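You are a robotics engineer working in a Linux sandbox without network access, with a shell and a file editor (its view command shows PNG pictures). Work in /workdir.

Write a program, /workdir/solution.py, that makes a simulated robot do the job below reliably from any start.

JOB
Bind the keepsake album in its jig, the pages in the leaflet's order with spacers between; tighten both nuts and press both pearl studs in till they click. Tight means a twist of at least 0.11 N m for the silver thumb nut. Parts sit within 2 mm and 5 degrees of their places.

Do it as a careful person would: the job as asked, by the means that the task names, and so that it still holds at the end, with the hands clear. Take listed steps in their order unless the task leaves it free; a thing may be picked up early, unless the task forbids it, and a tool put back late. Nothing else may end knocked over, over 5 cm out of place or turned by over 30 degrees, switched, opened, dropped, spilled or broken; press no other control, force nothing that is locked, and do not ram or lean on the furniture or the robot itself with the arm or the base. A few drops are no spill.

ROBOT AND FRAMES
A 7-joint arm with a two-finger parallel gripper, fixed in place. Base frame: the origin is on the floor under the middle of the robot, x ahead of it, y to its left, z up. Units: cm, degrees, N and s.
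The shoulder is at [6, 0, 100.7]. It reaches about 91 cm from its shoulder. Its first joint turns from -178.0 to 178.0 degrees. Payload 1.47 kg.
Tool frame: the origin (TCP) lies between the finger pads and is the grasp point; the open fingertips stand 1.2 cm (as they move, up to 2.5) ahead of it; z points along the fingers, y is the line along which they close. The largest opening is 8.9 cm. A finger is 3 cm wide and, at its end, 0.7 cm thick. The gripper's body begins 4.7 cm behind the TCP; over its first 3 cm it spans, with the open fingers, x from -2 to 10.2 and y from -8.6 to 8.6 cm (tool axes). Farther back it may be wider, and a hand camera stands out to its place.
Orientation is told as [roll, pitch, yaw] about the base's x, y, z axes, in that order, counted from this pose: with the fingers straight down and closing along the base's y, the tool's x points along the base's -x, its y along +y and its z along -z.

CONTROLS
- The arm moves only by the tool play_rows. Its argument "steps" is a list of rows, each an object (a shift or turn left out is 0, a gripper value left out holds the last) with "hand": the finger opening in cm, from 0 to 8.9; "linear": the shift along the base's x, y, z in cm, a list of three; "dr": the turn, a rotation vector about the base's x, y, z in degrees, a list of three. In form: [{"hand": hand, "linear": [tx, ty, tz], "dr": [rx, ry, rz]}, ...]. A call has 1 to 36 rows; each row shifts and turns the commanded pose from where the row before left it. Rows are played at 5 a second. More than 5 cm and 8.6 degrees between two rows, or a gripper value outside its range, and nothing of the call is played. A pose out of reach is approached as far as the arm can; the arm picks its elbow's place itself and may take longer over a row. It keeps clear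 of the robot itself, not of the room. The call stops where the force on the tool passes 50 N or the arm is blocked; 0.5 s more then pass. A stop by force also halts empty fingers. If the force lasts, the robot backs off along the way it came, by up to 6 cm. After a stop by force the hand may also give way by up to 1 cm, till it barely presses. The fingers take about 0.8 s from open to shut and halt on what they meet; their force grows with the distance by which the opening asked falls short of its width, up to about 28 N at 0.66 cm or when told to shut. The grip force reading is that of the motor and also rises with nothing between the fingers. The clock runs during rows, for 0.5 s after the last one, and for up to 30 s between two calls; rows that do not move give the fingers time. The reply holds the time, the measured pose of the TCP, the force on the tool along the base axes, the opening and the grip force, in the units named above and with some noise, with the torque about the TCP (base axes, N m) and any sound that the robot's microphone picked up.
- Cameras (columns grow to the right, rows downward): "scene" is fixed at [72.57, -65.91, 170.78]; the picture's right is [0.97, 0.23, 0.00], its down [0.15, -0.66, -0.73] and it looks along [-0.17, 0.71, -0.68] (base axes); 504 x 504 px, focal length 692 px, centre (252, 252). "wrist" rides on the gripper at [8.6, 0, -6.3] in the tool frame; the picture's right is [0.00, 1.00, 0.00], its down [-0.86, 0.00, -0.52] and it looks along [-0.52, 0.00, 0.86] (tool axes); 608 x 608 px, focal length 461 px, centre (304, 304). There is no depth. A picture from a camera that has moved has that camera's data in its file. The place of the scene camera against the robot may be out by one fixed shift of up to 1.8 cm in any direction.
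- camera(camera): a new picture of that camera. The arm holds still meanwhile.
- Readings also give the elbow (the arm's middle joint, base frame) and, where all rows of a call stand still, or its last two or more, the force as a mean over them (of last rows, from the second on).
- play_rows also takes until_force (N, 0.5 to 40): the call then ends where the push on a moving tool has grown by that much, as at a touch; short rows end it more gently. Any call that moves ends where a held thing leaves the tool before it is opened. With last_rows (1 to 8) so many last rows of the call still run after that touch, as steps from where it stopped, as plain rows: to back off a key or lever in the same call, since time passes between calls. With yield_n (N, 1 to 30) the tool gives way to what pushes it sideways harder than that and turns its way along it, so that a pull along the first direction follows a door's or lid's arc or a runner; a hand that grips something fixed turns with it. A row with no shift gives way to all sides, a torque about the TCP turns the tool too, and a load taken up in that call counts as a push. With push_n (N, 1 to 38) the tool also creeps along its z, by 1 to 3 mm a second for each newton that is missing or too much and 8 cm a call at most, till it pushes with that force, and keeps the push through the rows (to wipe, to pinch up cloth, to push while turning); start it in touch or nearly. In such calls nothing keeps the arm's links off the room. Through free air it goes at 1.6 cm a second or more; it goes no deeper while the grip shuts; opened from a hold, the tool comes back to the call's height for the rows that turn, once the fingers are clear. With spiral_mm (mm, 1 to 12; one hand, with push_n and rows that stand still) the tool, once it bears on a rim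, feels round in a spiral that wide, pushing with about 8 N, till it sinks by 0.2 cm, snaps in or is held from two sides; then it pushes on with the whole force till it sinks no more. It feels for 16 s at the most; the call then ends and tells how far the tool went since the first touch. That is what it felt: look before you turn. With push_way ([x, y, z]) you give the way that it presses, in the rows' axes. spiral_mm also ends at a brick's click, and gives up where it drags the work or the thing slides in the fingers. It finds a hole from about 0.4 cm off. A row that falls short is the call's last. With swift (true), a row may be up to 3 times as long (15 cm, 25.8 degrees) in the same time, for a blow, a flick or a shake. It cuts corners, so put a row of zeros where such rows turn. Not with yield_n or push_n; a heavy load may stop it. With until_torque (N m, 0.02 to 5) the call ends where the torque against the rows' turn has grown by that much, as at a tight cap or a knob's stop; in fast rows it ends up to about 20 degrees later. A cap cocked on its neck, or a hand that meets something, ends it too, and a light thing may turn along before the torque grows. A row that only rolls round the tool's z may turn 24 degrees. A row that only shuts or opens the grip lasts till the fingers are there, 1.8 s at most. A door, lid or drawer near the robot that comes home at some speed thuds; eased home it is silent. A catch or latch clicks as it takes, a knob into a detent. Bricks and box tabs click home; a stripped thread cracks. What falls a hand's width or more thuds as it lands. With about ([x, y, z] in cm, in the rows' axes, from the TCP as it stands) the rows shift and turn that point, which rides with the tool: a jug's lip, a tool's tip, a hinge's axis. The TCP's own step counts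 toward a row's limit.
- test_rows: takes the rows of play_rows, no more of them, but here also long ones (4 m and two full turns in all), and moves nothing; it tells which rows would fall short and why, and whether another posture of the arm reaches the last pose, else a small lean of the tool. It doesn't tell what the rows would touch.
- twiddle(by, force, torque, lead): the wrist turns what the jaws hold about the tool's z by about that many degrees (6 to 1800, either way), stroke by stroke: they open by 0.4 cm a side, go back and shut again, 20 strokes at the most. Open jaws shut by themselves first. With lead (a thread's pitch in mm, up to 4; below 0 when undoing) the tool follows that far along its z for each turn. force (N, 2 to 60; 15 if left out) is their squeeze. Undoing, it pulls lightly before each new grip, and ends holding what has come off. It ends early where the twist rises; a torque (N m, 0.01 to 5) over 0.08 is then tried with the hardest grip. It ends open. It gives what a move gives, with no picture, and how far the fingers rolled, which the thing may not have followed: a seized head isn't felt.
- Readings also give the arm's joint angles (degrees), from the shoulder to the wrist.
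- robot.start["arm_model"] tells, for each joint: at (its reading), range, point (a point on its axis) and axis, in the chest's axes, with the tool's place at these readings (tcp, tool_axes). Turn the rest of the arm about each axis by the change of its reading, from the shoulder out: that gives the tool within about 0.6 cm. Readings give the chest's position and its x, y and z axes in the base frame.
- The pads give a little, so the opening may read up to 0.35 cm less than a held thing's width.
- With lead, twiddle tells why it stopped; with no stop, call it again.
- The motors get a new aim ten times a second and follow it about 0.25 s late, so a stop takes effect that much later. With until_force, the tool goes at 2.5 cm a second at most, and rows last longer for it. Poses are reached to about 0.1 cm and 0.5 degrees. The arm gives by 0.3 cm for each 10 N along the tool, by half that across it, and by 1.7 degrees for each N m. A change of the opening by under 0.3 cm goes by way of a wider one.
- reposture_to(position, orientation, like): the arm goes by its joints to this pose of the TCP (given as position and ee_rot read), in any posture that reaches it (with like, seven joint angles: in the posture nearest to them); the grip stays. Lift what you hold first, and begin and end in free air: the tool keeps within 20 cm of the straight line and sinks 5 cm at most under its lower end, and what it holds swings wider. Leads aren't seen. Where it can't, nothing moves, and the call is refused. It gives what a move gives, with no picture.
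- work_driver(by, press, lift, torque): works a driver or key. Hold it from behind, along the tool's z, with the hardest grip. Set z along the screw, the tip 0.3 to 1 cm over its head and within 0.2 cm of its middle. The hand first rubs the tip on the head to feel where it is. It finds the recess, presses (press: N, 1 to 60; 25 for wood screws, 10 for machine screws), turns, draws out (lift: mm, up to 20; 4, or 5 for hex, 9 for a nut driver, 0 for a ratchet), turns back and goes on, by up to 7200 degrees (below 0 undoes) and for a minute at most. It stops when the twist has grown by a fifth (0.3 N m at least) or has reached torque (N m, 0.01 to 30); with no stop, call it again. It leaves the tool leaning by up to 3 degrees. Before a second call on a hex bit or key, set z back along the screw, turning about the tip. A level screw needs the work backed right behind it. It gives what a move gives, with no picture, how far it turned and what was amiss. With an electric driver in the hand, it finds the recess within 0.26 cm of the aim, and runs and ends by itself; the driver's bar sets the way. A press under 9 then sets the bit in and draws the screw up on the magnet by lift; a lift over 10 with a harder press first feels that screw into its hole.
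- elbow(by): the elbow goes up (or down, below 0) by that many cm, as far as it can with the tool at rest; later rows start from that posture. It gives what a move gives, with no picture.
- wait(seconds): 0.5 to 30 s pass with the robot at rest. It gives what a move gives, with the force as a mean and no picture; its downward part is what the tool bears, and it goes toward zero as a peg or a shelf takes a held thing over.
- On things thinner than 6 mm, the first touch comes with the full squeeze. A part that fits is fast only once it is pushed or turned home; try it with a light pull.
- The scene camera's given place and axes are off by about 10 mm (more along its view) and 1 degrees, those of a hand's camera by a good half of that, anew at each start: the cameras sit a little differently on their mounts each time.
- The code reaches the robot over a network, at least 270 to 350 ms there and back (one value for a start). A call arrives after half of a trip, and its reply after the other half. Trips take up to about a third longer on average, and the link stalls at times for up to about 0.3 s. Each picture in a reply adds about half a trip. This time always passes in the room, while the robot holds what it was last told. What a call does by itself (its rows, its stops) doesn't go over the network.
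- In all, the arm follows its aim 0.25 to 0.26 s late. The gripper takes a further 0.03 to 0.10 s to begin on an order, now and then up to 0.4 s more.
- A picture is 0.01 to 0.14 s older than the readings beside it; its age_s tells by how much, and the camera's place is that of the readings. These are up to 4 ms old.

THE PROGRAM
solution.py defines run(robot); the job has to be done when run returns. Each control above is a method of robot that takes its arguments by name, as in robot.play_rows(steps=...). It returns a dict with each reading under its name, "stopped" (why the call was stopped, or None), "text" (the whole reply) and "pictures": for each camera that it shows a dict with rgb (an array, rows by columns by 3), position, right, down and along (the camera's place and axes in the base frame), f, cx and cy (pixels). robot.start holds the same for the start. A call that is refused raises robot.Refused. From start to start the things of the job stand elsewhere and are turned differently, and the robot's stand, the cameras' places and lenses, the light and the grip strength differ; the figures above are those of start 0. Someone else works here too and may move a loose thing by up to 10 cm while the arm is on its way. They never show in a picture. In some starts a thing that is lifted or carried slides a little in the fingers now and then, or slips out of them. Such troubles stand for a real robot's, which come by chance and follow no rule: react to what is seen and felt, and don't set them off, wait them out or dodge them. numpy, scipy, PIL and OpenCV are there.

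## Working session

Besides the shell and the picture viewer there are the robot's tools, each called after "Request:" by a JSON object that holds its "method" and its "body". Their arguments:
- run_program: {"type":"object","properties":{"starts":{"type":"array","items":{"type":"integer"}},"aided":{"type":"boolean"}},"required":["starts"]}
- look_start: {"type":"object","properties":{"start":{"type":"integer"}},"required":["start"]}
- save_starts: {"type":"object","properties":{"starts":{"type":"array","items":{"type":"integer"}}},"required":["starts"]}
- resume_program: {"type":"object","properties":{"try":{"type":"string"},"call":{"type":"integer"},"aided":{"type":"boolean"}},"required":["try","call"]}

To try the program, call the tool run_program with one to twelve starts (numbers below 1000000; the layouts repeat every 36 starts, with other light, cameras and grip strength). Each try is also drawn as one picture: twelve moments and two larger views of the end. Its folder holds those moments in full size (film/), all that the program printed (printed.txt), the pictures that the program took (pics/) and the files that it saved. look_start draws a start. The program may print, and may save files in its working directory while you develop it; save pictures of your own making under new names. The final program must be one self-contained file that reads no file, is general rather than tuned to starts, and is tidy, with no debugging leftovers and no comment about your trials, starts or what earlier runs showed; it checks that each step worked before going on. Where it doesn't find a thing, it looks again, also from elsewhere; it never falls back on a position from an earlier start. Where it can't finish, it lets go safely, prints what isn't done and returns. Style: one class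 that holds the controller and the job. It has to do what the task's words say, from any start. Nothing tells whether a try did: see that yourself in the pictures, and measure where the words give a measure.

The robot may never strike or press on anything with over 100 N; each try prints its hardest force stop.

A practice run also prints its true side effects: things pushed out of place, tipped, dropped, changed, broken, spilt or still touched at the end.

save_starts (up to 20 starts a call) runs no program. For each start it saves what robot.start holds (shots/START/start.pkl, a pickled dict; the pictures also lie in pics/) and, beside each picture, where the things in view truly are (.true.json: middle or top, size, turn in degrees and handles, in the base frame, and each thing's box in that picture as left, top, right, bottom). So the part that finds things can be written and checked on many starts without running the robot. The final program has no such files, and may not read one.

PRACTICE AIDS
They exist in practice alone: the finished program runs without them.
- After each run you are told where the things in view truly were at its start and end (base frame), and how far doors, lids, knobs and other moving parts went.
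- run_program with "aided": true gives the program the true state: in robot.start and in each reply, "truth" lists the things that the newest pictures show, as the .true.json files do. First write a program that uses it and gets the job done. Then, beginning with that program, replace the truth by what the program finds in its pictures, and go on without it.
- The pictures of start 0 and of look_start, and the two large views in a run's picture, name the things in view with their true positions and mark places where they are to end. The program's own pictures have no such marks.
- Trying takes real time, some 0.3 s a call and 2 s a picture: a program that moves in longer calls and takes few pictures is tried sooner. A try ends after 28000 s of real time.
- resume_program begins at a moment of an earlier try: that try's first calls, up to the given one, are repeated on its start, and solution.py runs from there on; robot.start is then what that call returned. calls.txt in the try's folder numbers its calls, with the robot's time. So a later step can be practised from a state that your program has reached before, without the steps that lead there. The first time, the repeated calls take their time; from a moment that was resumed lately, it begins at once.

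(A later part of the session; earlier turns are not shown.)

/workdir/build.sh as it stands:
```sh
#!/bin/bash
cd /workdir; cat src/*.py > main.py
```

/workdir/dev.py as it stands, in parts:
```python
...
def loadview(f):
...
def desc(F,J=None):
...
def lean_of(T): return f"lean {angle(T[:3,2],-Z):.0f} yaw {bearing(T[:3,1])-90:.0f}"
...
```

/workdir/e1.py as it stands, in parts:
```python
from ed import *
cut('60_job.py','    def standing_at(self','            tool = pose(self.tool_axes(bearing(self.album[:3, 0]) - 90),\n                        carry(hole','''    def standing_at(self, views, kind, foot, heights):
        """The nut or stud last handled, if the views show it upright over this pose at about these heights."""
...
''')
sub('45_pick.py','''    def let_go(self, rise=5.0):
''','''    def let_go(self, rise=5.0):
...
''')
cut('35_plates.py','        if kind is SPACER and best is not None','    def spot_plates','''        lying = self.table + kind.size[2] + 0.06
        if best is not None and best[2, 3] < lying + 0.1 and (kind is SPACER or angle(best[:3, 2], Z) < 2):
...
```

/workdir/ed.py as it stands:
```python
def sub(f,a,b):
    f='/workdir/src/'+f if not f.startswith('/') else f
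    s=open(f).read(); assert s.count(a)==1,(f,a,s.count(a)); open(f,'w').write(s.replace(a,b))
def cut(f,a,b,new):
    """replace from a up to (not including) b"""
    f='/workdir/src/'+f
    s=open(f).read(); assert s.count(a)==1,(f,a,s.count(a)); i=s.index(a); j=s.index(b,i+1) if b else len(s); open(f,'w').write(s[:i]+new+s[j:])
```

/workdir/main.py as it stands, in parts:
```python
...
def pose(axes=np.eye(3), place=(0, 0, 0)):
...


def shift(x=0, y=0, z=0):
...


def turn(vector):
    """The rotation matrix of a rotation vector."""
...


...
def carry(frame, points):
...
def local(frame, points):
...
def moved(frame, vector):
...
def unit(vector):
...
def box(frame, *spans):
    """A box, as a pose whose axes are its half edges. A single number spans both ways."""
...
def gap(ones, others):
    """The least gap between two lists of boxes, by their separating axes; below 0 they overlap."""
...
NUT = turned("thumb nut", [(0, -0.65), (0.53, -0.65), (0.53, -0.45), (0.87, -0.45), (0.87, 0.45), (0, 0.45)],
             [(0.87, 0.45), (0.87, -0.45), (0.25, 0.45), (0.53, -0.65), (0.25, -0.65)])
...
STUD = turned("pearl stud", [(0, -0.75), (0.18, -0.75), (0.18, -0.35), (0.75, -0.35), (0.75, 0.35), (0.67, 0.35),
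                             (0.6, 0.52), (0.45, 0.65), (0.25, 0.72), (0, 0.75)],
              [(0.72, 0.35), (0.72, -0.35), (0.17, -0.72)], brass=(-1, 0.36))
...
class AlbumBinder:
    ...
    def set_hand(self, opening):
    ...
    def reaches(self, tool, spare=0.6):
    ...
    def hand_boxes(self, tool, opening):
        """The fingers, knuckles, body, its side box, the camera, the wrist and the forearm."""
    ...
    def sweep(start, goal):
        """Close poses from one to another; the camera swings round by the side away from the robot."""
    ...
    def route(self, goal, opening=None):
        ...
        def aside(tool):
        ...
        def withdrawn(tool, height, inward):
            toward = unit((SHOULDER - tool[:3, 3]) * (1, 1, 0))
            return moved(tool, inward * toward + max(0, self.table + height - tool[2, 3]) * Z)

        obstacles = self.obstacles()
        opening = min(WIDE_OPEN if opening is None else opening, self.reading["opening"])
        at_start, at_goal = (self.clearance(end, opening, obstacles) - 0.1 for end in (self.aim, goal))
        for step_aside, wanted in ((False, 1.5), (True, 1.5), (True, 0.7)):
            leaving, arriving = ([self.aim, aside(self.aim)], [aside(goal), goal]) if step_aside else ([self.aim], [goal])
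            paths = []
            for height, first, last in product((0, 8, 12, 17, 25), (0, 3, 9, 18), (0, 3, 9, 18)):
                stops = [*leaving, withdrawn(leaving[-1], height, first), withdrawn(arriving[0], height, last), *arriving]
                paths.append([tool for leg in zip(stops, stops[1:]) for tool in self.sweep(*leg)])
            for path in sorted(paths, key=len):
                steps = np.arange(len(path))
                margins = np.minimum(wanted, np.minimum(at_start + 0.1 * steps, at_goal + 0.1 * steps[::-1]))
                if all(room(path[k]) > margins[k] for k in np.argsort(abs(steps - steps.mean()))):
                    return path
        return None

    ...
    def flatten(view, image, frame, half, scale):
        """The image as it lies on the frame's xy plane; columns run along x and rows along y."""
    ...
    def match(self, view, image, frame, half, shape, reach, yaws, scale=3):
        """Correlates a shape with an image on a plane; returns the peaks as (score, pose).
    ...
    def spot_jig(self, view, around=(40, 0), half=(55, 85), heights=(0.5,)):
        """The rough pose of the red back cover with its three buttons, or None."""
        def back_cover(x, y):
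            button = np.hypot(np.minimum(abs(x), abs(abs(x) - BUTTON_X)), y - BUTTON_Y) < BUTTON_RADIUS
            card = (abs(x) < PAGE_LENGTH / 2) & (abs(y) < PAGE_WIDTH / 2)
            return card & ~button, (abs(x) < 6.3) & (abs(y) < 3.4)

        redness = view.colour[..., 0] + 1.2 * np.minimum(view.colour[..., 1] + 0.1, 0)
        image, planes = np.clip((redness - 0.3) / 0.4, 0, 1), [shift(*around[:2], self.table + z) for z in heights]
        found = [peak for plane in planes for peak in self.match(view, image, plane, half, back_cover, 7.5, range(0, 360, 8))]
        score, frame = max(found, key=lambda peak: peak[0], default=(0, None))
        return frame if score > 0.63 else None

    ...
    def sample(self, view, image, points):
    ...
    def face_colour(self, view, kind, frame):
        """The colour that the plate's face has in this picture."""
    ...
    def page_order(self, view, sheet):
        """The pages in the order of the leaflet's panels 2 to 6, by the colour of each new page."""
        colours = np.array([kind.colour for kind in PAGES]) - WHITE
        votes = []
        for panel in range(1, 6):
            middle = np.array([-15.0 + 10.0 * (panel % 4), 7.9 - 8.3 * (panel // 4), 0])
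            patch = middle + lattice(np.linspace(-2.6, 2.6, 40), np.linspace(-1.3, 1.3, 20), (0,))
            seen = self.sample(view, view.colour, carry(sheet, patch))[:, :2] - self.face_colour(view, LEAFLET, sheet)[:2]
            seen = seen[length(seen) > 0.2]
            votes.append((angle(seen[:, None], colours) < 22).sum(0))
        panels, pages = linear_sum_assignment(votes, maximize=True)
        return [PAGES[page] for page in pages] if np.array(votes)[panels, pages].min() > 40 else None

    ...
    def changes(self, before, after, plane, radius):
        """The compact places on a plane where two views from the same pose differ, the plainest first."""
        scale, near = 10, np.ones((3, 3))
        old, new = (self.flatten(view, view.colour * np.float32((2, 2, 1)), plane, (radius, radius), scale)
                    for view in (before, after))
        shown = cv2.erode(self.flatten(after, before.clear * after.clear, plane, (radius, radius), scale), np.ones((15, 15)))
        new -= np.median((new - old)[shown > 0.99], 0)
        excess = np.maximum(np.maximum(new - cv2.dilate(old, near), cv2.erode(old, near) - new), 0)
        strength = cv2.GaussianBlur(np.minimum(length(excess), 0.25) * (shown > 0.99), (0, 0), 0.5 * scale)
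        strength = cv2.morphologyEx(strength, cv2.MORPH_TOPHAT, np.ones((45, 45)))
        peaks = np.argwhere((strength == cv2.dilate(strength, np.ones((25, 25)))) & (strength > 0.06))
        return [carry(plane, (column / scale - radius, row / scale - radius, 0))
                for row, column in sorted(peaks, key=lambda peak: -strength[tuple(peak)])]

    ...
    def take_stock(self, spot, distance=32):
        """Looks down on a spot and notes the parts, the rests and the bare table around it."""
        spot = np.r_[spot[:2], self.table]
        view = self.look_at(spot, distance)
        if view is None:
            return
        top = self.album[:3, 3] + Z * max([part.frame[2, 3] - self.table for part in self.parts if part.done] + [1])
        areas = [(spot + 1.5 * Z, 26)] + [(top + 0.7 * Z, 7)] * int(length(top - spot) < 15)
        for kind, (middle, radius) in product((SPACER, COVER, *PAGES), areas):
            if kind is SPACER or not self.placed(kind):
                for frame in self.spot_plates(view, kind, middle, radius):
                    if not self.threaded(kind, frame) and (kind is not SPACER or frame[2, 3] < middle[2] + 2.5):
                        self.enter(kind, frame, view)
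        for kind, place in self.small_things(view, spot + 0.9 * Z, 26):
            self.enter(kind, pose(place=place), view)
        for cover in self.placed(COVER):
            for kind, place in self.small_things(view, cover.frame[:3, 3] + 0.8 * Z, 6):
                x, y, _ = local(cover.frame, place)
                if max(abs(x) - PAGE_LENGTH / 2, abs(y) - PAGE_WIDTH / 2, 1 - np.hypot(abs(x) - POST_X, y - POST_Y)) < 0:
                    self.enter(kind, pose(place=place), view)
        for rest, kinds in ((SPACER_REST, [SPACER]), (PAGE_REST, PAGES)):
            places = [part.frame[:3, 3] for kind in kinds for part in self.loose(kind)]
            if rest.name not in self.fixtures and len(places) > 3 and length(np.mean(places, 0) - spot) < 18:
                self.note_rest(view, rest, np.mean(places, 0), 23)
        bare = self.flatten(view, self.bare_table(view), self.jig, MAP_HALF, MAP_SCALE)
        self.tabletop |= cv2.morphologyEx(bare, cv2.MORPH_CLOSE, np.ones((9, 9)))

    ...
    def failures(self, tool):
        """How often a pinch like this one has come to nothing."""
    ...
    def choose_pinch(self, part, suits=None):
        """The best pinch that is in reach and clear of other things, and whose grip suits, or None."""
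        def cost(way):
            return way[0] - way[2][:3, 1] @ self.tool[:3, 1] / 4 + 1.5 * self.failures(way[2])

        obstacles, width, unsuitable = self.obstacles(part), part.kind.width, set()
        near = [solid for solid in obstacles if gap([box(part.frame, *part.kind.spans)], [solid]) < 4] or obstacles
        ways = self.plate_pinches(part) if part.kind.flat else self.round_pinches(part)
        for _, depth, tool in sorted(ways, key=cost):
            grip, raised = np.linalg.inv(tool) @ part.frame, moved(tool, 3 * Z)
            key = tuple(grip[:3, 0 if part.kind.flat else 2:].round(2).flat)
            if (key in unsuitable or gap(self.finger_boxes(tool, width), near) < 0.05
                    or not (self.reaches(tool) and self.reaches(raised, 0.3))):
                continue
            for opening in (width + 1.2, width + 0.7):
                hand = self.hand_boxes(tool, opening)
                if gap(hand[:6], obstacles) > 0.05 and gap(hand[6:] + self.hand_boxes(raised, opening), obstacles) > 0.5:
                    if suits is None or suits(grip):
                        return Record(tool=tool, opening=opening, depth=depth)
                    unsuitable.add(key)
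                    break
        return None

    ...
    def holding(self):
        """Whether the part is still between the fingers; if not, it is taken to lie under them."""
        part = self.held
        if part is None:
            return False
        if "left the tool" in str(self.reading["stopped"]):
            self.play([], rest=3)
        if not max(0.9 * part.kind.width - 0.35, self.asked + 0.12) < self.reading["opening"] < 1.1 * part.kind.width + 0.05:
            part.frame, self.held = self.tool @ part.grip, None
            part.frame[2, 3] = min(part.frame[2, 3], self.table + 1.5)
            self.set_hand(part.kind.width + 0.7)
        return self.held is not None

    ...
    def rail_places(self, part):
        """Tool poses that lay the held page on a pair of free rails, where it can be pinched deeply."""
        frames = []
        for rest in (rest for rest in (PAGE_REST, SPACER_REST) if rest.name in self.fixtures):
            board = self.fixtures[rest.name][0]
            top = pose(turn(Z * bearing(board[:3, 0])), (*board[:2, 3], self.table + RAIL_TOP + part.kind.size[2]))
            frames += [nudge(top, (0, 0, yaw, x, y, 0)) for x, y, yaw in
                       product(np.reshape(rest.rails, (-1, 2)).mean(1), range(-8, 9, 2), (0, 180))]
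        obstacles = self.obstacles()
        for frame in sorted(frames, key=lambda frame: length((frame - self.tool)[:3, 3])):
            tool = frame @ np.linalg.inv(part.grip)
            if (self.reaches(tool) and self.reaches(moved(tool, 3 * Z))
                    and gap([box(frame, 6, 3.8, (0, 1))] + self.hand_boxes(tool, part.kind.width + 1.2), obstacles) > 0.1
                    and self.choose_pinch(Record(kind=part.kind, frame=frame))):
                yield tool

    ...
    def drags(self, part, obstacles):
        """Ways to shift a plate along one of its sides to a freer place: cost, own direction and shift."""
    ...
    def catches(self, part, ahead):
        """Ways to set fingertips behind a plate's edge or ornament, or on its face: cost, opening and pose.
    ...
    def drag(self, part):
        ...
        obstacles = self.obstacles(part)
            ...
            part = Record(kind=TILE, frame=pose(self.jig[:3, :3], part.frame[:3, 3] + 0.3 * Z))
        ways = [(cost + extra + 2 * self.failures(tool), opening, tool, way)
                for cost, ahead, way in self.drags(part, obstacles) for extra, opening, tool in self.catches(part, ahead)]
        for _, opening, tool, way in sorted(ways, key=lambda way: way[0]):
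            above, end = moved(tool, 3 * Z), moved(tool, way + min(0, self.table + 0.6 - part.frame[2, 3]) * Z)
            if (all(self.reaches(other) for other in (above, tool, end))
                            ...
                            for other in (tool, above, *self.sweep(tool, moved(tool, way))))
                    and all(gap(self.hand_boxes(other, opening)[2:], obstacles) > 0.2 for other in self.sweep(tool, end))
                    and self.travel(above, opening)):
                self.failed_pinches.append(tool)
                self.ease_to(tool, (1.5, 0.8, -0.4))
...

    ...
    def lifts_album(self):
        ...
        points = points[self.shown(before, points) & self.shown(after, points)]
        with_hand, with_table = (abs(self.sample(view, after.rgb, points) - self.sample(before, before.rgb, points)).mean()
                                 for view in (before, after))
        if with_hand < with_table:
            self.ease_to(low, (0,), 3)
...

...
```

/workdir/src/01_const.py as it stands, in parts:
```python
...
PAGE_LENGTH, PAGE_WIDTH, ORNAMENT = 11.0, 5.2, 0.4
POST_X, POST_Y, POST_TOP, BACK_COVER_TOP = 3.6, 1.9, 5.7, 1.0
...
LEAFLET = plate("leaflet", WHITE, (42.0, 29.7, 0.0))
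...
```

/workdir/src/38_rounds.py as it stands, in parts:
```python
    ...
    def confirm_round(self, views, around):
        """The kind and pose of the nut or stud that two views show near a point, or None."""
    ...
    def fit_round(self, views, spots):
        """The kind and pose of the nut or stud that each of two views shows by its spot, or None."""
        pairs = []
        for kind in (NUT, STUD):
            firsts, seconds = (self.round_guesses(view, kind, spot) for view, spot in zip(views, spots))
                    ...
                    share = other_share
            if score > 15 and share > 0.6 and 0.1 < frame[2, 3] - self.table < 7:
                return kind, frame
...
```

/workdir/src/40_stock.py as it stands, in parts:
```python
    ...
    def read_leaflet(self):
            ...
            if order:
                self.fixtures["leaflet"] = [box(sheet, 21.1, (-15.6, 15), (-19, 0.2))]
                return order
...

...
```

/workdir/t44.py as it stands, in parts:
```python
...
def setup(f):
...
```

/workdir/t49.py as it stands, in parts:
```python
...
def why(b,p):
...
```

View /workdir/v/m.png

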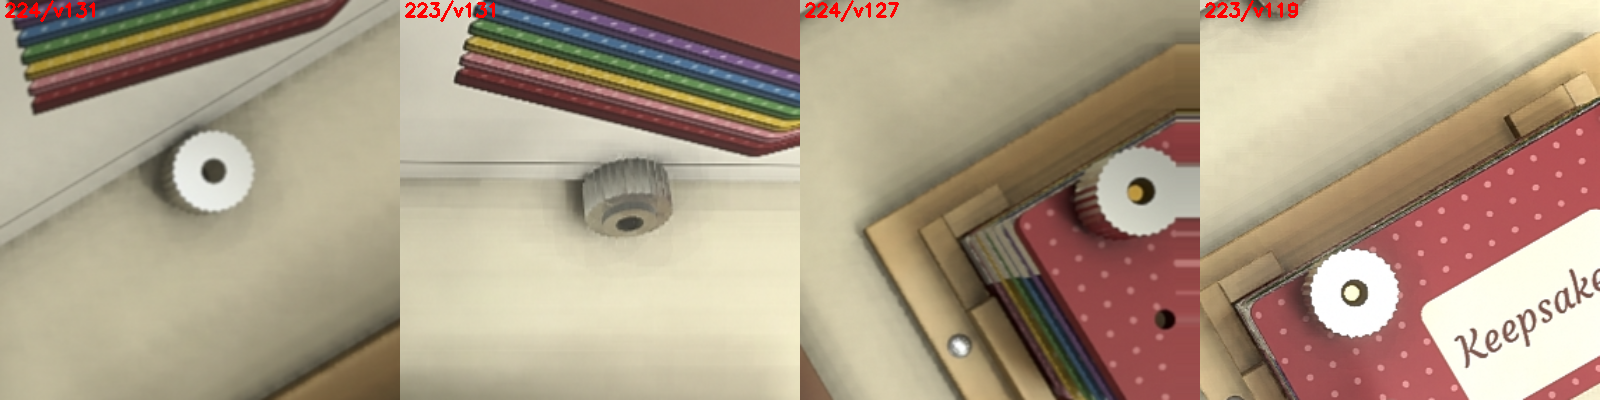

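```bash
cd /workdir; python3 - <<'E'
from ed import *
sub('40_stock.py','''[box(sheet, 21.1, (-15.6, 15), (-19, 0.2))]''','''[box(sheet, 21.1, (foot, 15), (-19, face))
                                            for foot, face in ((-15.6, -0.2), (-12.5, 0.2))]''')
sub('38_rounds.py','''        pairs = []
        for kind in (NUT, STUD):''','''        pairs, solids = [], self.fixtures["jig"] + self.fixtures["leaflet"]
        solids += [box(part.frame, *part.kind.spans) for part in self.parts if part.done and part.kind.flat]
        for kind in (NUT, STUD):''')
sub('38_rounds.py','''            if score > 15 and share > 0.6 and 0.1 < frame[2, 3] - self.table < 7:''','''            buried = gap([box(frame, 0.05, 0.05, 0.05)], solids) < -0.15
            if score > 15 and share > 0.6 and 0.1 < frame[2, 3] - self.table < 7 and not buried:''')
E
./build.sh; cat > t53.py <<'E'
from t49 import *
from t50 import trydrag
def releaf(b):
    B=b.fixtures['leaflet'][0]; S=pose(unit(B[:3,:3].T).T,B[:3,3])@shift(0,0.3,9.4)
    b.fixtures['leaflet']=[box(S, 21.1, (foot, 15), (-19, face)) for foot, face in ((-15.6, -0.2), (-12.5, 0.2))]
for f,F in (('049_start224/v131',pose(place=(-0.79,9.48,0.65))),('049_start224/v131',pose(place=(-3.2,9.9,0.65))),('046_start225/v144',pose(turn(X*180),(9.2,9.17,0.45))),('049_start223/v131',None)):
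    b,v=setup(f); releaf(b)
    if F is None:
        b0,v0=loadview('runs/049_start223/v130.pkl'); F=np.linalg.inv(b.jig)@b.confirm_round([v0,v],carry(b.jig,(0.2,9.8,0.9)))[1]
    b.parts=[q for q in b.parts if q.done or q.kind.flat]
    p=Record(kind=NUT,frame=b.jig@F); k=b.choose_pinch(p); print(f,desc(p.frame,b.jig),k and (lean_of(k.tool),k.depth,local(k.tool,p.frame[:3,3]),k.tool[:3,2]@b.jig[:3,:3]))
    if not k: why(b,p)
for f,g,pl in (('049_start224/v126','049_start224/v127',(-4.87,2.64,1.5)),('049_start223/v118','049_start223/v119',(0.42,2.8,1.5))):
    b,v=setup(g); print(b.confirm_round([loadview(f'runs/{f}.pkl')[1],v],carry(b.jig,pl)))
E
python3 t53.py
```

```text
049_start224/v131 [-0.79  9.48  0.65] yaw 0.0 tilt [0. 0.] None
    749 (np.float64(0.0), 'shut', ('leaflet', 'table'))
    582 (np.float64(0.0), 'shut', ('leaflet',))
    35 (np.float64(0.0), 'shut', ('table',))
    22 (np.float64(0.0), 'shut', ('blue page', 'front cover', 'green page', 'leaflet', 'purple page', 'spacer', 'table'))
    17 (np.float64(0.0), 'shut', ('blue page', 'front cover', 'green page', 'leaflet', 'purple page', 'spacer', 'table', 'yellow page'))
    15 (np.float64(0.0), 'reach')
    12 (np.float64(0.0), 'shut', ('blue page', 'front cover', 'leaflet', 'purple page', 'spacer', 'table'))
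    11 (np.float64(0.0), 'shut', ('front cover', 'leaflet', 'purple page', 'spacer', 'table'))
    9 (np.float64(0.0), 'open', (('leaflet', 9),))
049_start224/v131 [-3.2   9.9   0.65] yaw 0.0 tilt [0. 0.] None
    800 (np.float64(0.0), 'shut', ('leaflet', 'table'))
    608 (np.float64(0.0), 'shut', ('leaflet',))
    19 (np.float64(0.0), 'shut', ('table',))
    14 (np.float64(0.0), 'shut', ('blue page', 'green page', 'leaflet', 'purple page', 'spacer', 'table'))
    11 (np.float64(0.0), 'shut', ('front cover', 'leaflet', 'purple page', 'spacer', 'table'))
    9 (np.float64(0.0), 'shut', ('blue page', 'leaflet', 'purple page', 'spacer', 'table'))
    7 (np.float64(0.0), 'shut', ('blue page', 'green page', 'leaflet', 'spacer', 'table', 'yellow page'))
    6 (np.float64(0.0), 'shut', ('leaflet', 'purple page', 'spacer', 'table'))
    5 (np.float64(0.0), 'shut', ('blue page', 'leaflet', 'spacer', 'table'))
046_start225/v144 [9.2  9.17 0.45] yaw -0.0 tilt [ 0. -0.] None
    625 (np.float64(0.0), 'shut', ('leaflet', 'table'))
    452 (np.float64(0.0), 'shut', ('leaflet', 'page rest', 'table'))
    184 (np.float64(0.0), 'shut', ('leaflet',))
    108 (np.float64(0.0), 'shut', ('leaflet', 'page rest'))
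    86 (np.float64(0.0), 'shut', ('page rest', 'table'))
    78 (np.float64(0.0), 'shut', ('table',))
    16 (np.float64(0.0), 'shut', ('page rest',))
    13 (np.float64(0.0), 'open', (('leaflet', 9), ('page rest', 1)))
    10 (np.float64(0.0), 'reach')
049_start223/v131 [ 0.24 10.07  0.98] yaw 46.7 tilt [ -57.3 -115. ] None
    517 (np.float64(0.0), 'shut', ('leaflet',))
    249 (np.float64(0.0), 'shut', ('leaflet', 'table'))
    6 (np.float64(0.0), 'shut', ('table',))
    5 (np.float64(0.0), 'shut', ('front cover', 'leaflet', 'purple page', 'spacer', 'table'))
    4 (np.float64(0.0), 'reach')
    3 (np.float64(0.0), 'shut', ('blue page', 'leaflet', 'purple page', 'spacer', 'table'))
    2 (np.float64(0.0), 'open', (('leaflet', 6), ('leaflet', 7), ('leaflet', 9), ('leaflet', 10)))
    2 (np.float64(0.0), 'shut', ('blue page', 'green page', 'leaflet', 'purple page', 'spacer', 'table'))
    2 (np.float64(0.0), 'shut', ('blue page', 'front cover', 'leaflet', 'purple page', 'spacer', 'table'))
(namespace(name='thumb nut', flat=False, width=np.float64(1.74), profile=array([[ 0.  , -0.65],
       [ 0.53, -0.65],
       [ 0.53, -0.45],
       [ 0.87, -0.45],
       [ 0.87,  0.45],
       [ 0.  ,  0.45]]), meridian=array([[ 0.04, -0.65,  0.  , -1.  ],
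       [ 0.13, -0.65,  0.  , -1.  ],
       [ 0.22, -0.65,  0.  , -1.  ],
       [ 0.31, -0.65,  0.  , -1.  ],
       [ 0.4 , -0.65,  0.  , -1.  ],
       [ 0.49, -0.65,  0.  , -1.  ],
       [ 0.53, -0.62,  1.  , -0.  ],
       [ 0.53, -0.55,  1.  , -0.  ],
       [ 0.53, -0.48,  1.  , -0.  ],
       [ 0.57, -0.45,  0.  , -1.  ],
       [ 0.66, -0.45,  0.  , -1.  ],
       [ 0.74, -0.45,  0.  , -1.  ],
       [ 0.83, -0.45,  0.  , -1.  ],
       [ 0.87, -0.41,  1.  , -0.  ],
       [ 0.87, -0.32,  1.  , -0.  ],
       [ 0.87, -0.23,  1.  , -0.  ],
       [ 0.87, -0.14,  1.  , -0.  ],
       [ 0.87, -0.05,  1.  , -0.  ],
       [ 0.87,  0.04,  1.  , -0.  ],
       [ 0.87,  0.14,  1.  , -0.  ],
       [ 0.87,  0.23,  1.  , -0.  ],
       [ 0.87,  0.32,  1.  , -0.  ],
       [ 0.87,  0.41,  1.  , -0.  ],
       [ 0.82,  0.45,  0.  ,  1.  ],
       [ 0.72,  0.45,  0.  ,  1.  ],
       [ 0.63,  0.45,  0.  ,  1.  ],
       [ 0.53,  0.45,  0.  ,  1.  ],
       [ 0.43,  0.45,  0.  ,  1.  ],
       [ 0.34,  0.45,  0.  ,  1.  ],
       [ 0.24,  0.45,  0.  ,  1.  ],
       [ 0.14,  0.45,  0.  ,  1.  ],
       [ 0.05,  0.45,  0.  ,  1.  ]]), brass=(0, 0), spans=(np.float64(0.87), np.float64(0.87), (np.float64(-0.65), np.float64(0.45))), rims=array([[ 0.87,  0.  ,  0.45],
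       [ 0.86, -0.12,  0.45],
       [ 0.84, -0.24,  0.45],
       [ 0.79, -0.35,  0.45],
       [ 0.74, -0.46,  0.45],
       [ 0.67, -0.56,  0.45],
       [ 0.58, -0.65,  0.45],
       [ 0.49, -0.72,  0.45],
       [ 0.38, -0.78,  0.45],
       [ 0.27, -0.83,  0.45],
       [ 0.15, -0.86,  0.45],
       [ 0.03, -0.87,  0.45],
       [-0.09, -0.87,  0.45],
       [-0.21, -0.84,  0.45],
       [-0.33, -0.81,  0.45],
       [-0.43, -0.75,  0.45],
       [-0.54, -0.69,  0.45],
       [-0.63, -0.6 ,  0.45],
       [-0.7 , -0.51,  0.45],
       [-0.77, -0.41,  0.45],
       [-0.82, -0.3 ,  0.45],
       [-0.85, -0.18,  0.45],
       [-0.87, -0.06,  0.45],
       [-0.87,  0.06,  0.45],
       [-0.85,  0.18,  0.45],
       [-0.82,  0.3 ,  0.45],
       [-0.77,  0.41,  0.45],
       [-0.7 ,  0.51,  0.45],
       [-0.63,  0.6 ,  0.45],
       [-0.54,  0.69,  0.45],
       [-0.44,  0.75,  0.45],
       [-0.33,  0.81,  0.45],
       [-0.21,  0.84,  0.45],
       [-0.09,  0.87,  0.45],
       [ 0.03,  0.87,  0.45],
       [ 0.15,  0.86,  0.45],
       [ 0.27,  0.83,  0.45],
       [ 0.38,  0.78,  0.45],
       [ 0.49,  0.72,  0.45],
       [ 0.58,  0.65,  0.45],
       [ 0.67,  0.56,  0.45],
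       [ 0.74,  0.46,  0.45],
       [ 0.79,  0.35,  0.45],
       [ 0.84,  0.24,  0.45],
       [ 0.86,  0.12,  0.45],
       [ 0.87,  0.  , -0.45],
       [ 0.86, -0.12, -0.45],
       [ 0.84, -0.24, -0.45],
       [ 0.79, -0.35, -0.45],
       [ 0.74, -0.46, -0.45],
       [ 0.67, -0.56, -0.45],
       [ 0.58, -0.65, -0.45],
       [ 0.49, -0.72, -0.45],
       [ 0.38, -0.78, -0.45],
       [ 0.27, -0.83, -0.45],
       [ 0.15, -0.86, -0.45],
       [ 0.03, -0.87, -0.45],
       [-0.09, -0.87, -0.45],
       [-0.21, -0.84, -0.45],
       [-0.33, -0.81, -0.45],
       [-0.43, -0.75, -0.45],
       [-0.54, -0.69, -0.45],
       [-0.63, -0.6 , -0.45],
       [-0.7 , -0.51, -0.45],
       [-0.77, -0.41, -0.45],
       [-0.82, -0.3 , -0.45],
       [-0.85, -0.18, -0.45],
       [-0.87, -0.06, -0.45],
       [-0.87,  0.06, -0.45],
       [-0.85,  0.18, -0.45],
       [-0.82,  0.3 , -0.45],
       [-0.77,  0.41, -0.45],
       [-0.7 ,  0.51, -0.45],
       [-0.63,  0.6 , -0.45],
       [-0.54,  0.69, -0.45],
       [-0.44,  0.75, -0.45],
       [-0.33,  0.81, -0.45],
       [-0.21,  0.84, -0.45],
       [-0.09,  0.87, -0.45],
       [ 0.03,  0.87, -0.45],
       [ 0.15,  0.86, -0.45],
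       [ 0.27,  0.83, -0.45],
       [ 0.38,  0.78, -0.45],
       [ 0.49,  0.72, -0.45],
       [ 0.58,  0.65, -0.45],
       [ 0.67,  0.56, -0.45],
       [ 0.74,  0.46, -0.45],
       [ 0.79,  0.35, -0.45],
       [ 0.84,  0.24, -0.45],
       [ 0.86,  0.12, -0.45],
       [ 0.25,  0.  ,  0.45],
       [ 0.25, -0.03,  0.45],
       [ 0.24, -0.07,  0.45],
       [ 0.23, -0.1 ,  0.45],
       [ 0.21, -0.13,  0.45],
       [ 0.19, -0.16,  0.45],
       [ 0.17, -0.19,  0.45],
       [ 0.14, -0.21,  0.45],
       [ 0.11, -0.22,  0.45],
       [ 0.08, -0.24,  0.45],
       [ 0.04, -0.25,  0.45],
       [ 0.01, -0.25,  0.45],
       [-0.03, -0.25,  0.45],
       [-0.06, -0.24,  0.45],
       [-0.09, -0.23,  0.45],
       [-0.12, -0.22,  0.45],
       [-0.15, -0.2 ,  0.45],
       [-0.18, -0.17,  0.45],
       [-0.2 , -0.15,  0.45],
       [-0.22, -0.12,  0.45],
       [-0.23, -0.09,  0.45],
       [-0.24, -0.05,  0.45],
       [-0.25, -0.02,  0.45],
       [-0.25,  0.02,  0.45],
       [-0.24,  0.05,  0.45],
       [-0.23,  0.09,  0.45],
       [-0.22,  0.12,  0.45],
       [-0.2 ,  0.15,  0.45],
       [-0.18,  0.17,  0.45],
       [-0.15,  0.2 ,  0.45],
       [-0.13,  0.22,  0.45],
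       [-0.09,  0.23,  0.45],
       [-0.06,  0.24,  0.45],
       [-0.03,  0.25,  0.45],
       [ 0.01,  0.25,  0.45],
       [ 0.04,  0.25,  0.45],
       [ 0.08,  0.24,  0.45],
       [ 0.11,  0.22,  0.45],
       [ 0.14,  0.21,  0.45],
       [ 0.17,  0.19,  0.45],
       [ 0.19,  0.16,  0.45],
       [ 0.21,  0.13,  0.45],
       [ 0.23,  0.1 ,  0.45],
       [ 0.24,  0.07,  0.45],
       [ 0.25,  0.03,  0.45],
       [ 0.53,  0.  , -0.65],
       [ 0.52, -0.07, -0.65],
       [ 0.51, -0.15, -0.65],
       [ 0.48, -0.22, -0.65],
       [ 0.45, -0.28, -0.65],
       [ 0.41, -0.34, -0.65],
       [ 0.35, -0.39, -0.65],
       [ 0.3 , -0.44, -0.65],
       [ 0.23, -0.48, -0.65],
       [ 0.16, -0.5 , -0.65],
       [ 0.09, -0.52, -0.65],
       [ 0.02, -0.53, -0.65],
       [-0.06, -0.53, -0.65],
       [-0.13, -0.51, -0.65],
       [-0.2 , -0.49, -0.65],
       [-0.26, -0.46, -0.65],
       [-0.33, -0.42, -0.65],
       [-0.38, -0.37, -0.65],
       [-0.43, -0.31, -0.65],
       [-0.47, -0.25, -0.65],
       [-0.5 , -0.18, -0.65],
       [-0.52, -0.11, -0.65],
       [-0.53, -0.04, -0.65],
       [-0.53,  0.04, -0.65],
       [-0.52,  0.11, -0.65],
       [-0.5 ,  0.18, -0.65],
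       [-0.47,  0.25, -0.65],
       [-0.43,  0.31, -0.65],
       [-0.38,  0.37, -0.65],
       [-0.33,  0.42, -0.65],
       [-0.27,  0.46, -0.65],
       [-0.2 ,  0.49, -0.65],
       [-0.13,  0.51, -0.65],
       [-0.06,  0.53, -0.65],
       [ 0.02,  0.53, -0.65],
       [ 0.09,  0.52, -0.65],
       [ 0.16,  0.5 , -0.65],
       [ 0.23,  0.48, -0.65],
       [ 0.3 ,  0.44, -0.65],
       [ 0.35,  0.39, -0.65],
       [ 0.41,  0.34, -0.65],
       [ 0.45,  0.28, -0.65],
       [ 0.48,  0.22, -0.65],
       [ 0.51,  0.15, -0.65],
       [ 0.52,  0.07, -0.65],
       [ 0.25,  0.  , -0.65],
       [ 0.25, -0.03, -0.65],
       [ 0.24, -0.07, -0.65],
       [ 0.23, -0.1 , -0.65],
       [ 0.21, -0.13, -0.65],
       [ 0.19, -0.16, -0.65],
       [ 0.17, -0.19, -0.65],
       [ 0.14, -0.21, -0.65],
       [ 0.11, -0.22, -0.65],
       [ 0.08, -0.24, -0.65],
       [ 0.04, -0.25, -0.65],
       [ 0.01, -0.25, -0.65],
       [-0.03, -0.25, -0.65],
       [-0.06, -0.24, -0.65],
       [-0.09, -0.23, -0.65],
       [-0.12, -0.22, -0.65],
       [-0.15, -0.2 , -0.65],
       [-0.18, -0.17, -0.65],
       [-0.2 , -0.15, -0.65],
       [-0.22, -0.12, -0.65],
       [-0.23, -0.09, -0.65],
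       [-0.24, -0.05, -0.65],
       [-0.25, -0.02, -0.65],
       [-0.25,  0.02, -0.65],
       [-0.24,  0.05, -0.65],
       [-0.23,  0.09, -0.65],
       [-0.22,  0.12, -0.65],
       [-0.2 ,  0.15, -0.65],
       [-0.18,  0.17, -0.65],
       [-0.15,  0.2 , -0.65],
       [-0.13,  0.22, -0.65],
       [-0.09,  0.23, -0.65],
       [-0.06,  0.24, -0.65],
       [-0.03,  0.25, -0.65],
       [ 0.01,  0.25, -0.65],
       [ 0.04,  0.25, -0.65],
       [ 0.08,  0.24, -0.65],
       [ 0.11,  0.22, -0.65],
       [ 0.14,  0.21, -0.65],
       [ 0.17,  0.19, -0.65],
       [ 0.19,  0.16, -0.65],
       [ 0.21,  0.13, -0.65],
       [ 0.23,  0.1 , -0.65],
       [ 0.24,  0.07, -0.65],
       [ 0.25,  0.03, -0.65]]), skin=array([[ 0.04,  0.  , -0.65],
       [ 0.04, -0.02, -0.65],
       [ 0.02, -0.04, -0.65],
       [-0.  , -0.04, -0.65],
       [-0.03, -0.03, -0.65],
       [-0.04, -0.02, -0.65],
       [-0.04,  0.01, -0.65],
       [-0.03,  0.03, -0.65],
       [-0.01,  0.04, -0.65],
       [ 0.01,  0.04, -0.65],
       [ 0.03,  0.03, -0.65],
       [ 0.04,  0.01, -0.65],
       [ 0.22,  0.  , -0.65],
       [ 0.19, -0.12, -0.65],
       [ 0.1 , -0.2 , -0.65],
       [-0.02, -0.22, -0.65],
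       [-0.14, -0.17, -0.65],
       [-0.21, -0.08, -0.65],
       [-0.22,  0.05, -0.65],
       [-0.16,  0.15, -0.65],
       [-0.05,  0.21, -0.65],
       [ 0.07,  0.21, -0.65],
       [ 0.17,  0.14, -0.65],
       [ 0.22,  0.03, -0.65],
       [ 0.4 ,  0.  , -0.65],
       [ 0.34, -0.21, -0.65],
       [ 0.17, -0.36, -0.65],
       [-0.04, -0.4 , -0.65],
       [-0.24, -0.31, -0.65],
       [-0.37, -0.14, -0.65],
       [-0.39,  0.08, -0.65],
       [-0.29,  0.28, -0.65],
       [-0.1 ,  0.39, -0.65],
       [ 0.12,  0.38, -0.65],
       [ 0.3 ,  0.26, -0.65],
       [ 0.39,  0.06, -0.65],
       [ 0.53,  0.  , -0.62],
       [ 0.45, -0.28, -0.62],
       [ 0.23, -0.48, -0.62],
       [-0.06, -0.53, -0.62],
       [-0.33, -0.42, -0.62],
       [-0.5 , -0.18, -0.62],
       [-0.52,  0.11, -0.62],
       [-0.38,  0.37, -0.62],
       [-0.13,  0.51, -0.62],
       [ 0.16,  0.5 , -0.62],
       [ 0.41,  0.34, -0.62],
       [ 0.52,  0.07, -0.62],
       [ 0.53,  0.  , -0.48],
       [ 0.45, -0.28, -0.48],
       [ 0.23, -0.48, -0.48],
       [-0.06, -0.53, -0.48],
       [-0.33, -0.42, -0.48],
       [-0.5 , -0.18, -0.48],
       [-0.52,  0.11, -0.48],
       [-0.38,  0.37, -0.48],
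       [-0.13,  0.51, -0.48],
       [ 0.16,  0.5 , -0.48],
       [ 0.41,  0.34, -0.48],
       [ 0.52,  0.07, -0.48],
       [ 0.66,  0.  , -0.45],
       [ 0.56, -0.35, -0.45],
       [ 0.29, -0.59, -0.45],
       [-0.07, -0.65, -0.45],
       [-0.4 , -0.52, -0.45],
       [-0.62, -0.22, -0.45],
       [-0.64,  0.14, -0.45],
       [-0.47,  0.46, -0.45],
       [-0.16,  0.64, -0.45],
       [ 0.2 ,  0.63, -0.45],
       [ 0.5 ,  0.42, -0.45],
       [ 0.65,  0.09, -0.45],
       [ 0.83,  0.  , -0.45],
       [ 0.7 , -0.44, -0.45],
       [ 0.36, -0.74, -0.45],
       [-0.09, -0.82, -0.45],
       [-0.51, -0.65, -0.45],
       [-0.78, -0.28, -0.45],
       [-0.81,  0.17, -0.45],
       [-0.6 ,  0.57, -0.45],
       [-0.2 ,  0.8 , -0.45],
       [ 0.26,  0.79, -0.45],
       [ 0.63,  0.53, -0.45],
       [ 0.82,  0.12, -0.45],
       [ 0.87,  0.  , -0.32],
       [ 0.74, -0.46, -0.32],
       [ 0.38, -0.78, -0.32],
       [-0.09, -0.87, -0.32],
       [-0.54, -0.69, -0.32],
       [-0.82, -0.3 , -0.32],
       [-0.85,  0.18, -0.32],
       [-0.63,  0.6 , -0.32],
       [-0.21,  0.84, -0.32],
       [ 0.27,  0.83, -0.32],
       [ 0.67,  0.56, -0.32],
       [ 0.86,  0.12, -0.32],
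       [ 0.87,  0.  , -0.14],
       [ 0.74, -0.46, -0.14],
       [ 0.38, -0.78, -0.14],
       [-0.09, -0.87, -0.14],
       [-0.54, -0.69, -0.14],
       [-0.82, -0.3 , -0.14],
       [-0.85,  0.18, -0.14],
       [-0.63,  0.6 , -0.14],
       [-0.21,  0.84, -0.14],
       [ 0.27,  0.83, -0.14],
       [ 0.67,  0.56, -0.14],
       [ 0.86,  0.12, -0.14],
       [ 0.87,  0.  ,  0.04],
       [ 0.74, -0.46,  0.04],
       [ 0.38, -0.78,  0.04],
       [-0.09, -0.87,  0.04],
       [-0.54, -0.69,  0.04],
       [-0.82, -0.3 ,  0.04],
       [-0.85,  0.18,  0.04],
       [-0.63,  0.6 ,  0.04],
       [-0.21,  0.84,  0.04],
       [ 0.27,  0.83,  0.04],
       [ 0.67,  0.56,  0.04],
       [ 0.86,  0.12,  0.04],
       [ 0.87,  0.  ,  0.23],
       [ 0.74, -0.46,  0.23],
       [ 0.38, -0.78,  0.23],
       [-0.09, -0.87,  0.23],
       [-0.54, -0.69,  0.23],
       [-0.82, -0.3 ,  0.23],
       [-0.85,  0.18,  0.23],
       [-0.63,  0.6 ,  0.23],
       [-0.21,  0.84,  0.23],
       [ 0.27,  0.83,  0.23],
       [ 0.67,  0.56,  0.23],
       [ 0.86,  0.12,  0.23],
       [ 0.87,  0.  ,  0.41],
       [ 0.74, -0.46,  0.41],
       [ 0.38, -0.78,  0.41],
       [-0.09, -0.87,  0.41],
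       [-0.54, -0.69,  0.41],
       [-0.82, -0.3 ,  0.41],
       [-0.85,  0.18,  0.41],
       [-0.63,  0.6 ,  0.41],
       [-0.21,  0.84,  0.41],
       [ 0.27,  0.83,  0.41],
       [ 0.67,  0.56,  0.41],
       [ 0.86,  0.12,  0.41],
       [ 0.72,  0.  ,  0.45],
       [ 0.61, -0.38,  0.45],
       [ 0.32, -0.65,  0.45],
       [-0.08, -0.72,  0.45],
       [-0.45, -0.57,  0.45],
       [-0.68, -0.25,  0.45],
       [-0.71,  0.15,  0.45],
       [-0.52,  0.5 ,  0.45],
       [-0.18,  0.7 ,  0.45],
       [ 0.22,  0.69,  0.45],
       [ 0.56,  0.47,  0.45],
       [ 0.72,  0.1 ,  0.45],
       [ 0.53,  0.  ,  0.45],
       [ 0.45, -0.28,  0.45],
       [ 0.23, -0.48,  0.45],
       [-0.06, -0.53,  0.45],
       [-0.33, -0.42,  0.45],
       [-0.5 , -0.18,  0.45],
       [-0.52,  0.11,  0.45],
       [-0.38,  0.37,  0.45],
       [-0.13,  0.52,  0.45],
       [ 0.16,  0.51,  0.45],
       [ 0.41,  0.34,  0.45],
       [ 0.53,  0.07,  0.45],
       [ 0.34,  0.  ,  0.45],
       [ 0.29, -0.18,  0.45],
       [ 0.15, -0.3 ,  0.45],
       [-0.04, -0.34,  0.45],
       [-0.21, -0.27,  0.45],
       [-0.32, -0.12,  0.45],
       [-0.33,  0.07,  0.45],
       [-0.24,  0.24,  0.45],
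       [-0.08,  0.33,  0.45],
       [ 0.1 ,  0.32,  0.45],
       [ 0.26,  0.22,  0.45],
       [ 0.34,  0.05,  0.45],
       [ 0.14,  0.  ,  0.45],
       [ 0.12, -0.08,  0.45],
       [ 0.06, -0.13,  0.45],
       [-0.02, -0.14,  0.45],
       [-0.09, -0.11,  0.45],
       [-0.14, -0.05,  0.45],
       [-0.14,  0.03,  0.45],
       [-0.1 ,  0.1 ,  0.45],
       [-0.04,  0.14,  0.45],
       [ 0.04,  0.14,  0.45],
       [ 0.11,  0.09,  0.45],
       [ 0.14,  0.02,  0.45]])), array([[ 0.33, -0.54, -0.77, 44.06],
       [-0.19,  0.77, -0.61, 37.61],
       [ 0.92,  0.35,  0.16, 74.99],
       [ 0.  ,  0.  ,  0.  ,  1.  ]]))
None
```

```bash
cd /workdir; python3 - <<'E'
from ed import *
sub('38_rounds.py','gap([box(frame, 0.05, 0.05, 0.05)], solids) < -0.15','gap([box(frame, 0.3, 0.3, 0.3)], solids) < -0.3')
sub('15_room.py','''            leaving, arriving = ([self.aim, aside(self.aim)], [aside(goal), goal]) if step_aside else ([self.aim], [goal])
            paths = []
            for height, first, last in product((0, 8, 12, 17, 25), (0, 3, 9, 18), (0, 3, 9, 18)):
                stops = [*leaving, withdrawn(leaving[-1], height, first), withdrawn(arriving[0], height, last), *arriving]
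''','''            starts, ends = ([self.aim, aside(self.aim)], [aside(goal), goal]) if step_aside else ([self.aim], [goal])
            paths = []
            for height, first, last in product((0, 8, 12, 17, 25), (0, 3, 9, 18), (0, 3, 9, 18)):
                stops = [*starts, withdrawn(starts[-1], height, first), withdrawn(ends[0], height, last), *ends]
''')
sub('30_cal.py','''        image, planes = np.clip((redness - 0.3) / 0.4, 0, 1), [shift(*around[:2], self.table + z) for z in heights]
        found = [peak for plane in planes for peak in self.match(view, image, plane, half, back_cover, 7.5, range(0, 360, 8))]
''','''        image, found = np.clip((redness - 0.3) / 0.4, 0, 1), []
        for height in heights:
            plane = shift(*around[:2], self.table + height)
            found += self.match(view, image, plane, half, back_cover, 7.5, range(0, 360, 8))
''')
sub('35_plates.py','''        votes = []
''','''        paper, votes = self.face_colour(view, LEAFLET, sheet)[:2], []
''')
sub('35_plates.py','''[:, :2] - self.face_colour(view, LEAFLET, sheet)[:2]''','''[:, :2] - paper''')
sub('38_rounds.py','''        shown = cv2.erode(self.flatten(after, before.clear * after.clear, plane, (radius, radius), scale), np.ones((15, 15)))
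        new -= np.median((new - old)[shown > 0.99], 0)
''','''        shown = self.flatten(after, before.clear * after.clear, plane, (radius, radius), scale)
        shown = cv2.erode(shown, np.ones((15, 15))) > 0.99
        new -= np.median((new - old)[shown], 0)
''')
sub('38_rounds.py','''0.25) * (shown > 0.99), (0, 0)''','''0.25) * shown, (0, 0)''')
sub('40_stock.py','''                x, y, _ = local(cover.frame, place)
                if max(abs(x) - PAGE_LENGTH / 2, abs(y) - PAGE_WIDTH / 2, 1 - np.hypot(abs(x) - POST_X, y - POST_Y)) < 0:
''','''                x, y, _ = local(cover.frame, place)
                if abs(x) < PAGE_LENGTH / 2 and abs(y) < PAGE_WIDTH / 2 and np.hypot(abs(x) - POST_X, y - POST_Y) > 1:
''')
sub('45_pick.py','''                hand = self.hand_boxes(tool, opening)
                if gap(hand[:6], obstacles) > 0.05 and gap(hand[6:] + self.hand_boxes(raised, opening), obstacles) > 0.5:
''','''                hand = self.hand_boxes(tool, opening) + self.hand_boxes(raised, opening)
                if gap(hand[:6], obstacles) > 0.05 and gap(hand[6:], obstacles) > 0.5:
''')
sub('45_pick.py','''        if not max(0.9 * part.kind.width - 0.35, self.asked + 0.12) < self.reading["opening"] < 1.1 * part.kind.width + 0.05:
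''','''        width = part.kind.width
        if not max(0.9 * width - 0.35, self.asked + 0.12) < self.reading["opening"] < 1.1 * width + 0.05:
''')
sub('45_pick.py','''            self.set_hand(part.kind.width + 0.7)
        return self.held''','''            self.set_hand(width + 0.7)
        return self.held''')
sub('45_pick.py','''            if (self.reaches(tool) and self.reaches(moved(tool, 3 * Z))
                    and gap([box(frame, 6, 3.8, (0, 1))] + self.hand_boxes(tool, part.kind.width + 1.2), obstacles) > 0.1
''','''            room = [box(frame, 6, 3.8, (0, 1))] + self.hand_boxes(tool, part.kind.width + 1.2)
            if (self.reaches(tool) and self.reaches(moved(tool, 3 * Z)) and gap(room, obstacles) > 0.1
''')
sub('45_pick.py','''        ways = [(cost + extra + 2 * self.failures(tool), opening, tool, way)
                for cost, ahead, way in self.drags(part, obstacles) for extra, opening, tool in self.catches(part, ahead)]
''','''        ways = [(cost + extra + 2 * self.failures(tool), opening, tool, way)
                for cost, ahead, way in self.drags(part, obstacles)
                for extra, opening, tool in self.catches(part, ahead)]
''')
sub('45_pick.py','''                    and all(gap(self.hand_boxes(other, opening)[2:], obstacles) > 0.2 for other in self.sweep(tool, end))
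''','''                    and all(gap(self.hand_boxes(other, opening)[2:], obstacles) > 0.2
                            for other in self.sweep(tool, end))
''')
sub('60_job.py','''        with_hand, with_table = (abs(self.sample(view, after.rgb, points) - self.sample(before, before.rgb, points)).mean()
                                 for view in (before, after))
''','''        at_first = self.sample(before, before.rgb, points)
        with_hand, with_table = (abs(self.sample(view, after.rgb, points) - at_first).mean()
                                 for view in (before, after))
''')
s=open('src/01_const.py').read().rstrip('\n')+'\n'; open('src/01_const.py','w').write(s)
E
./build.sh; awk 'length>120{print FILENAME": "FNR": "length}' src/*.py; grep -n -B4 "^class AlbumBinder" main.py; cp whole.py solution.py; python3 -c "import main"; cat > scan.sh <<'E'
#!/bin/bash
# scan.sh RUNPREFIX : anomalies per run
for r in runs/$1*; do s=$r/steps.txt; echo -n "${r#runs/}: "; for p in FAILED NONE "lose:" "left the tool" put_down press_down "HEARD thud" "HEARD pop" "HEARD crack" shift_album "drag:" "grip_at: False" "see_grip: False" "insert: False" "tighten: False" "on_posts: .* False" "calibrate: False" "hook: True" "swivel: True" slide_rest; do n=$(grep -c -E "$p" $s); [ $n -gt 0 ] && echo -n "$p=$n; "; done; echo; done
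E
chmod +x scan.sh; rm -rf runs/04[1-4]*
```

```text
205-class Unfinished(Exception):
206-    """A step of the job cannot be done."""
207-
208-
209:class AlbumBinder:
```

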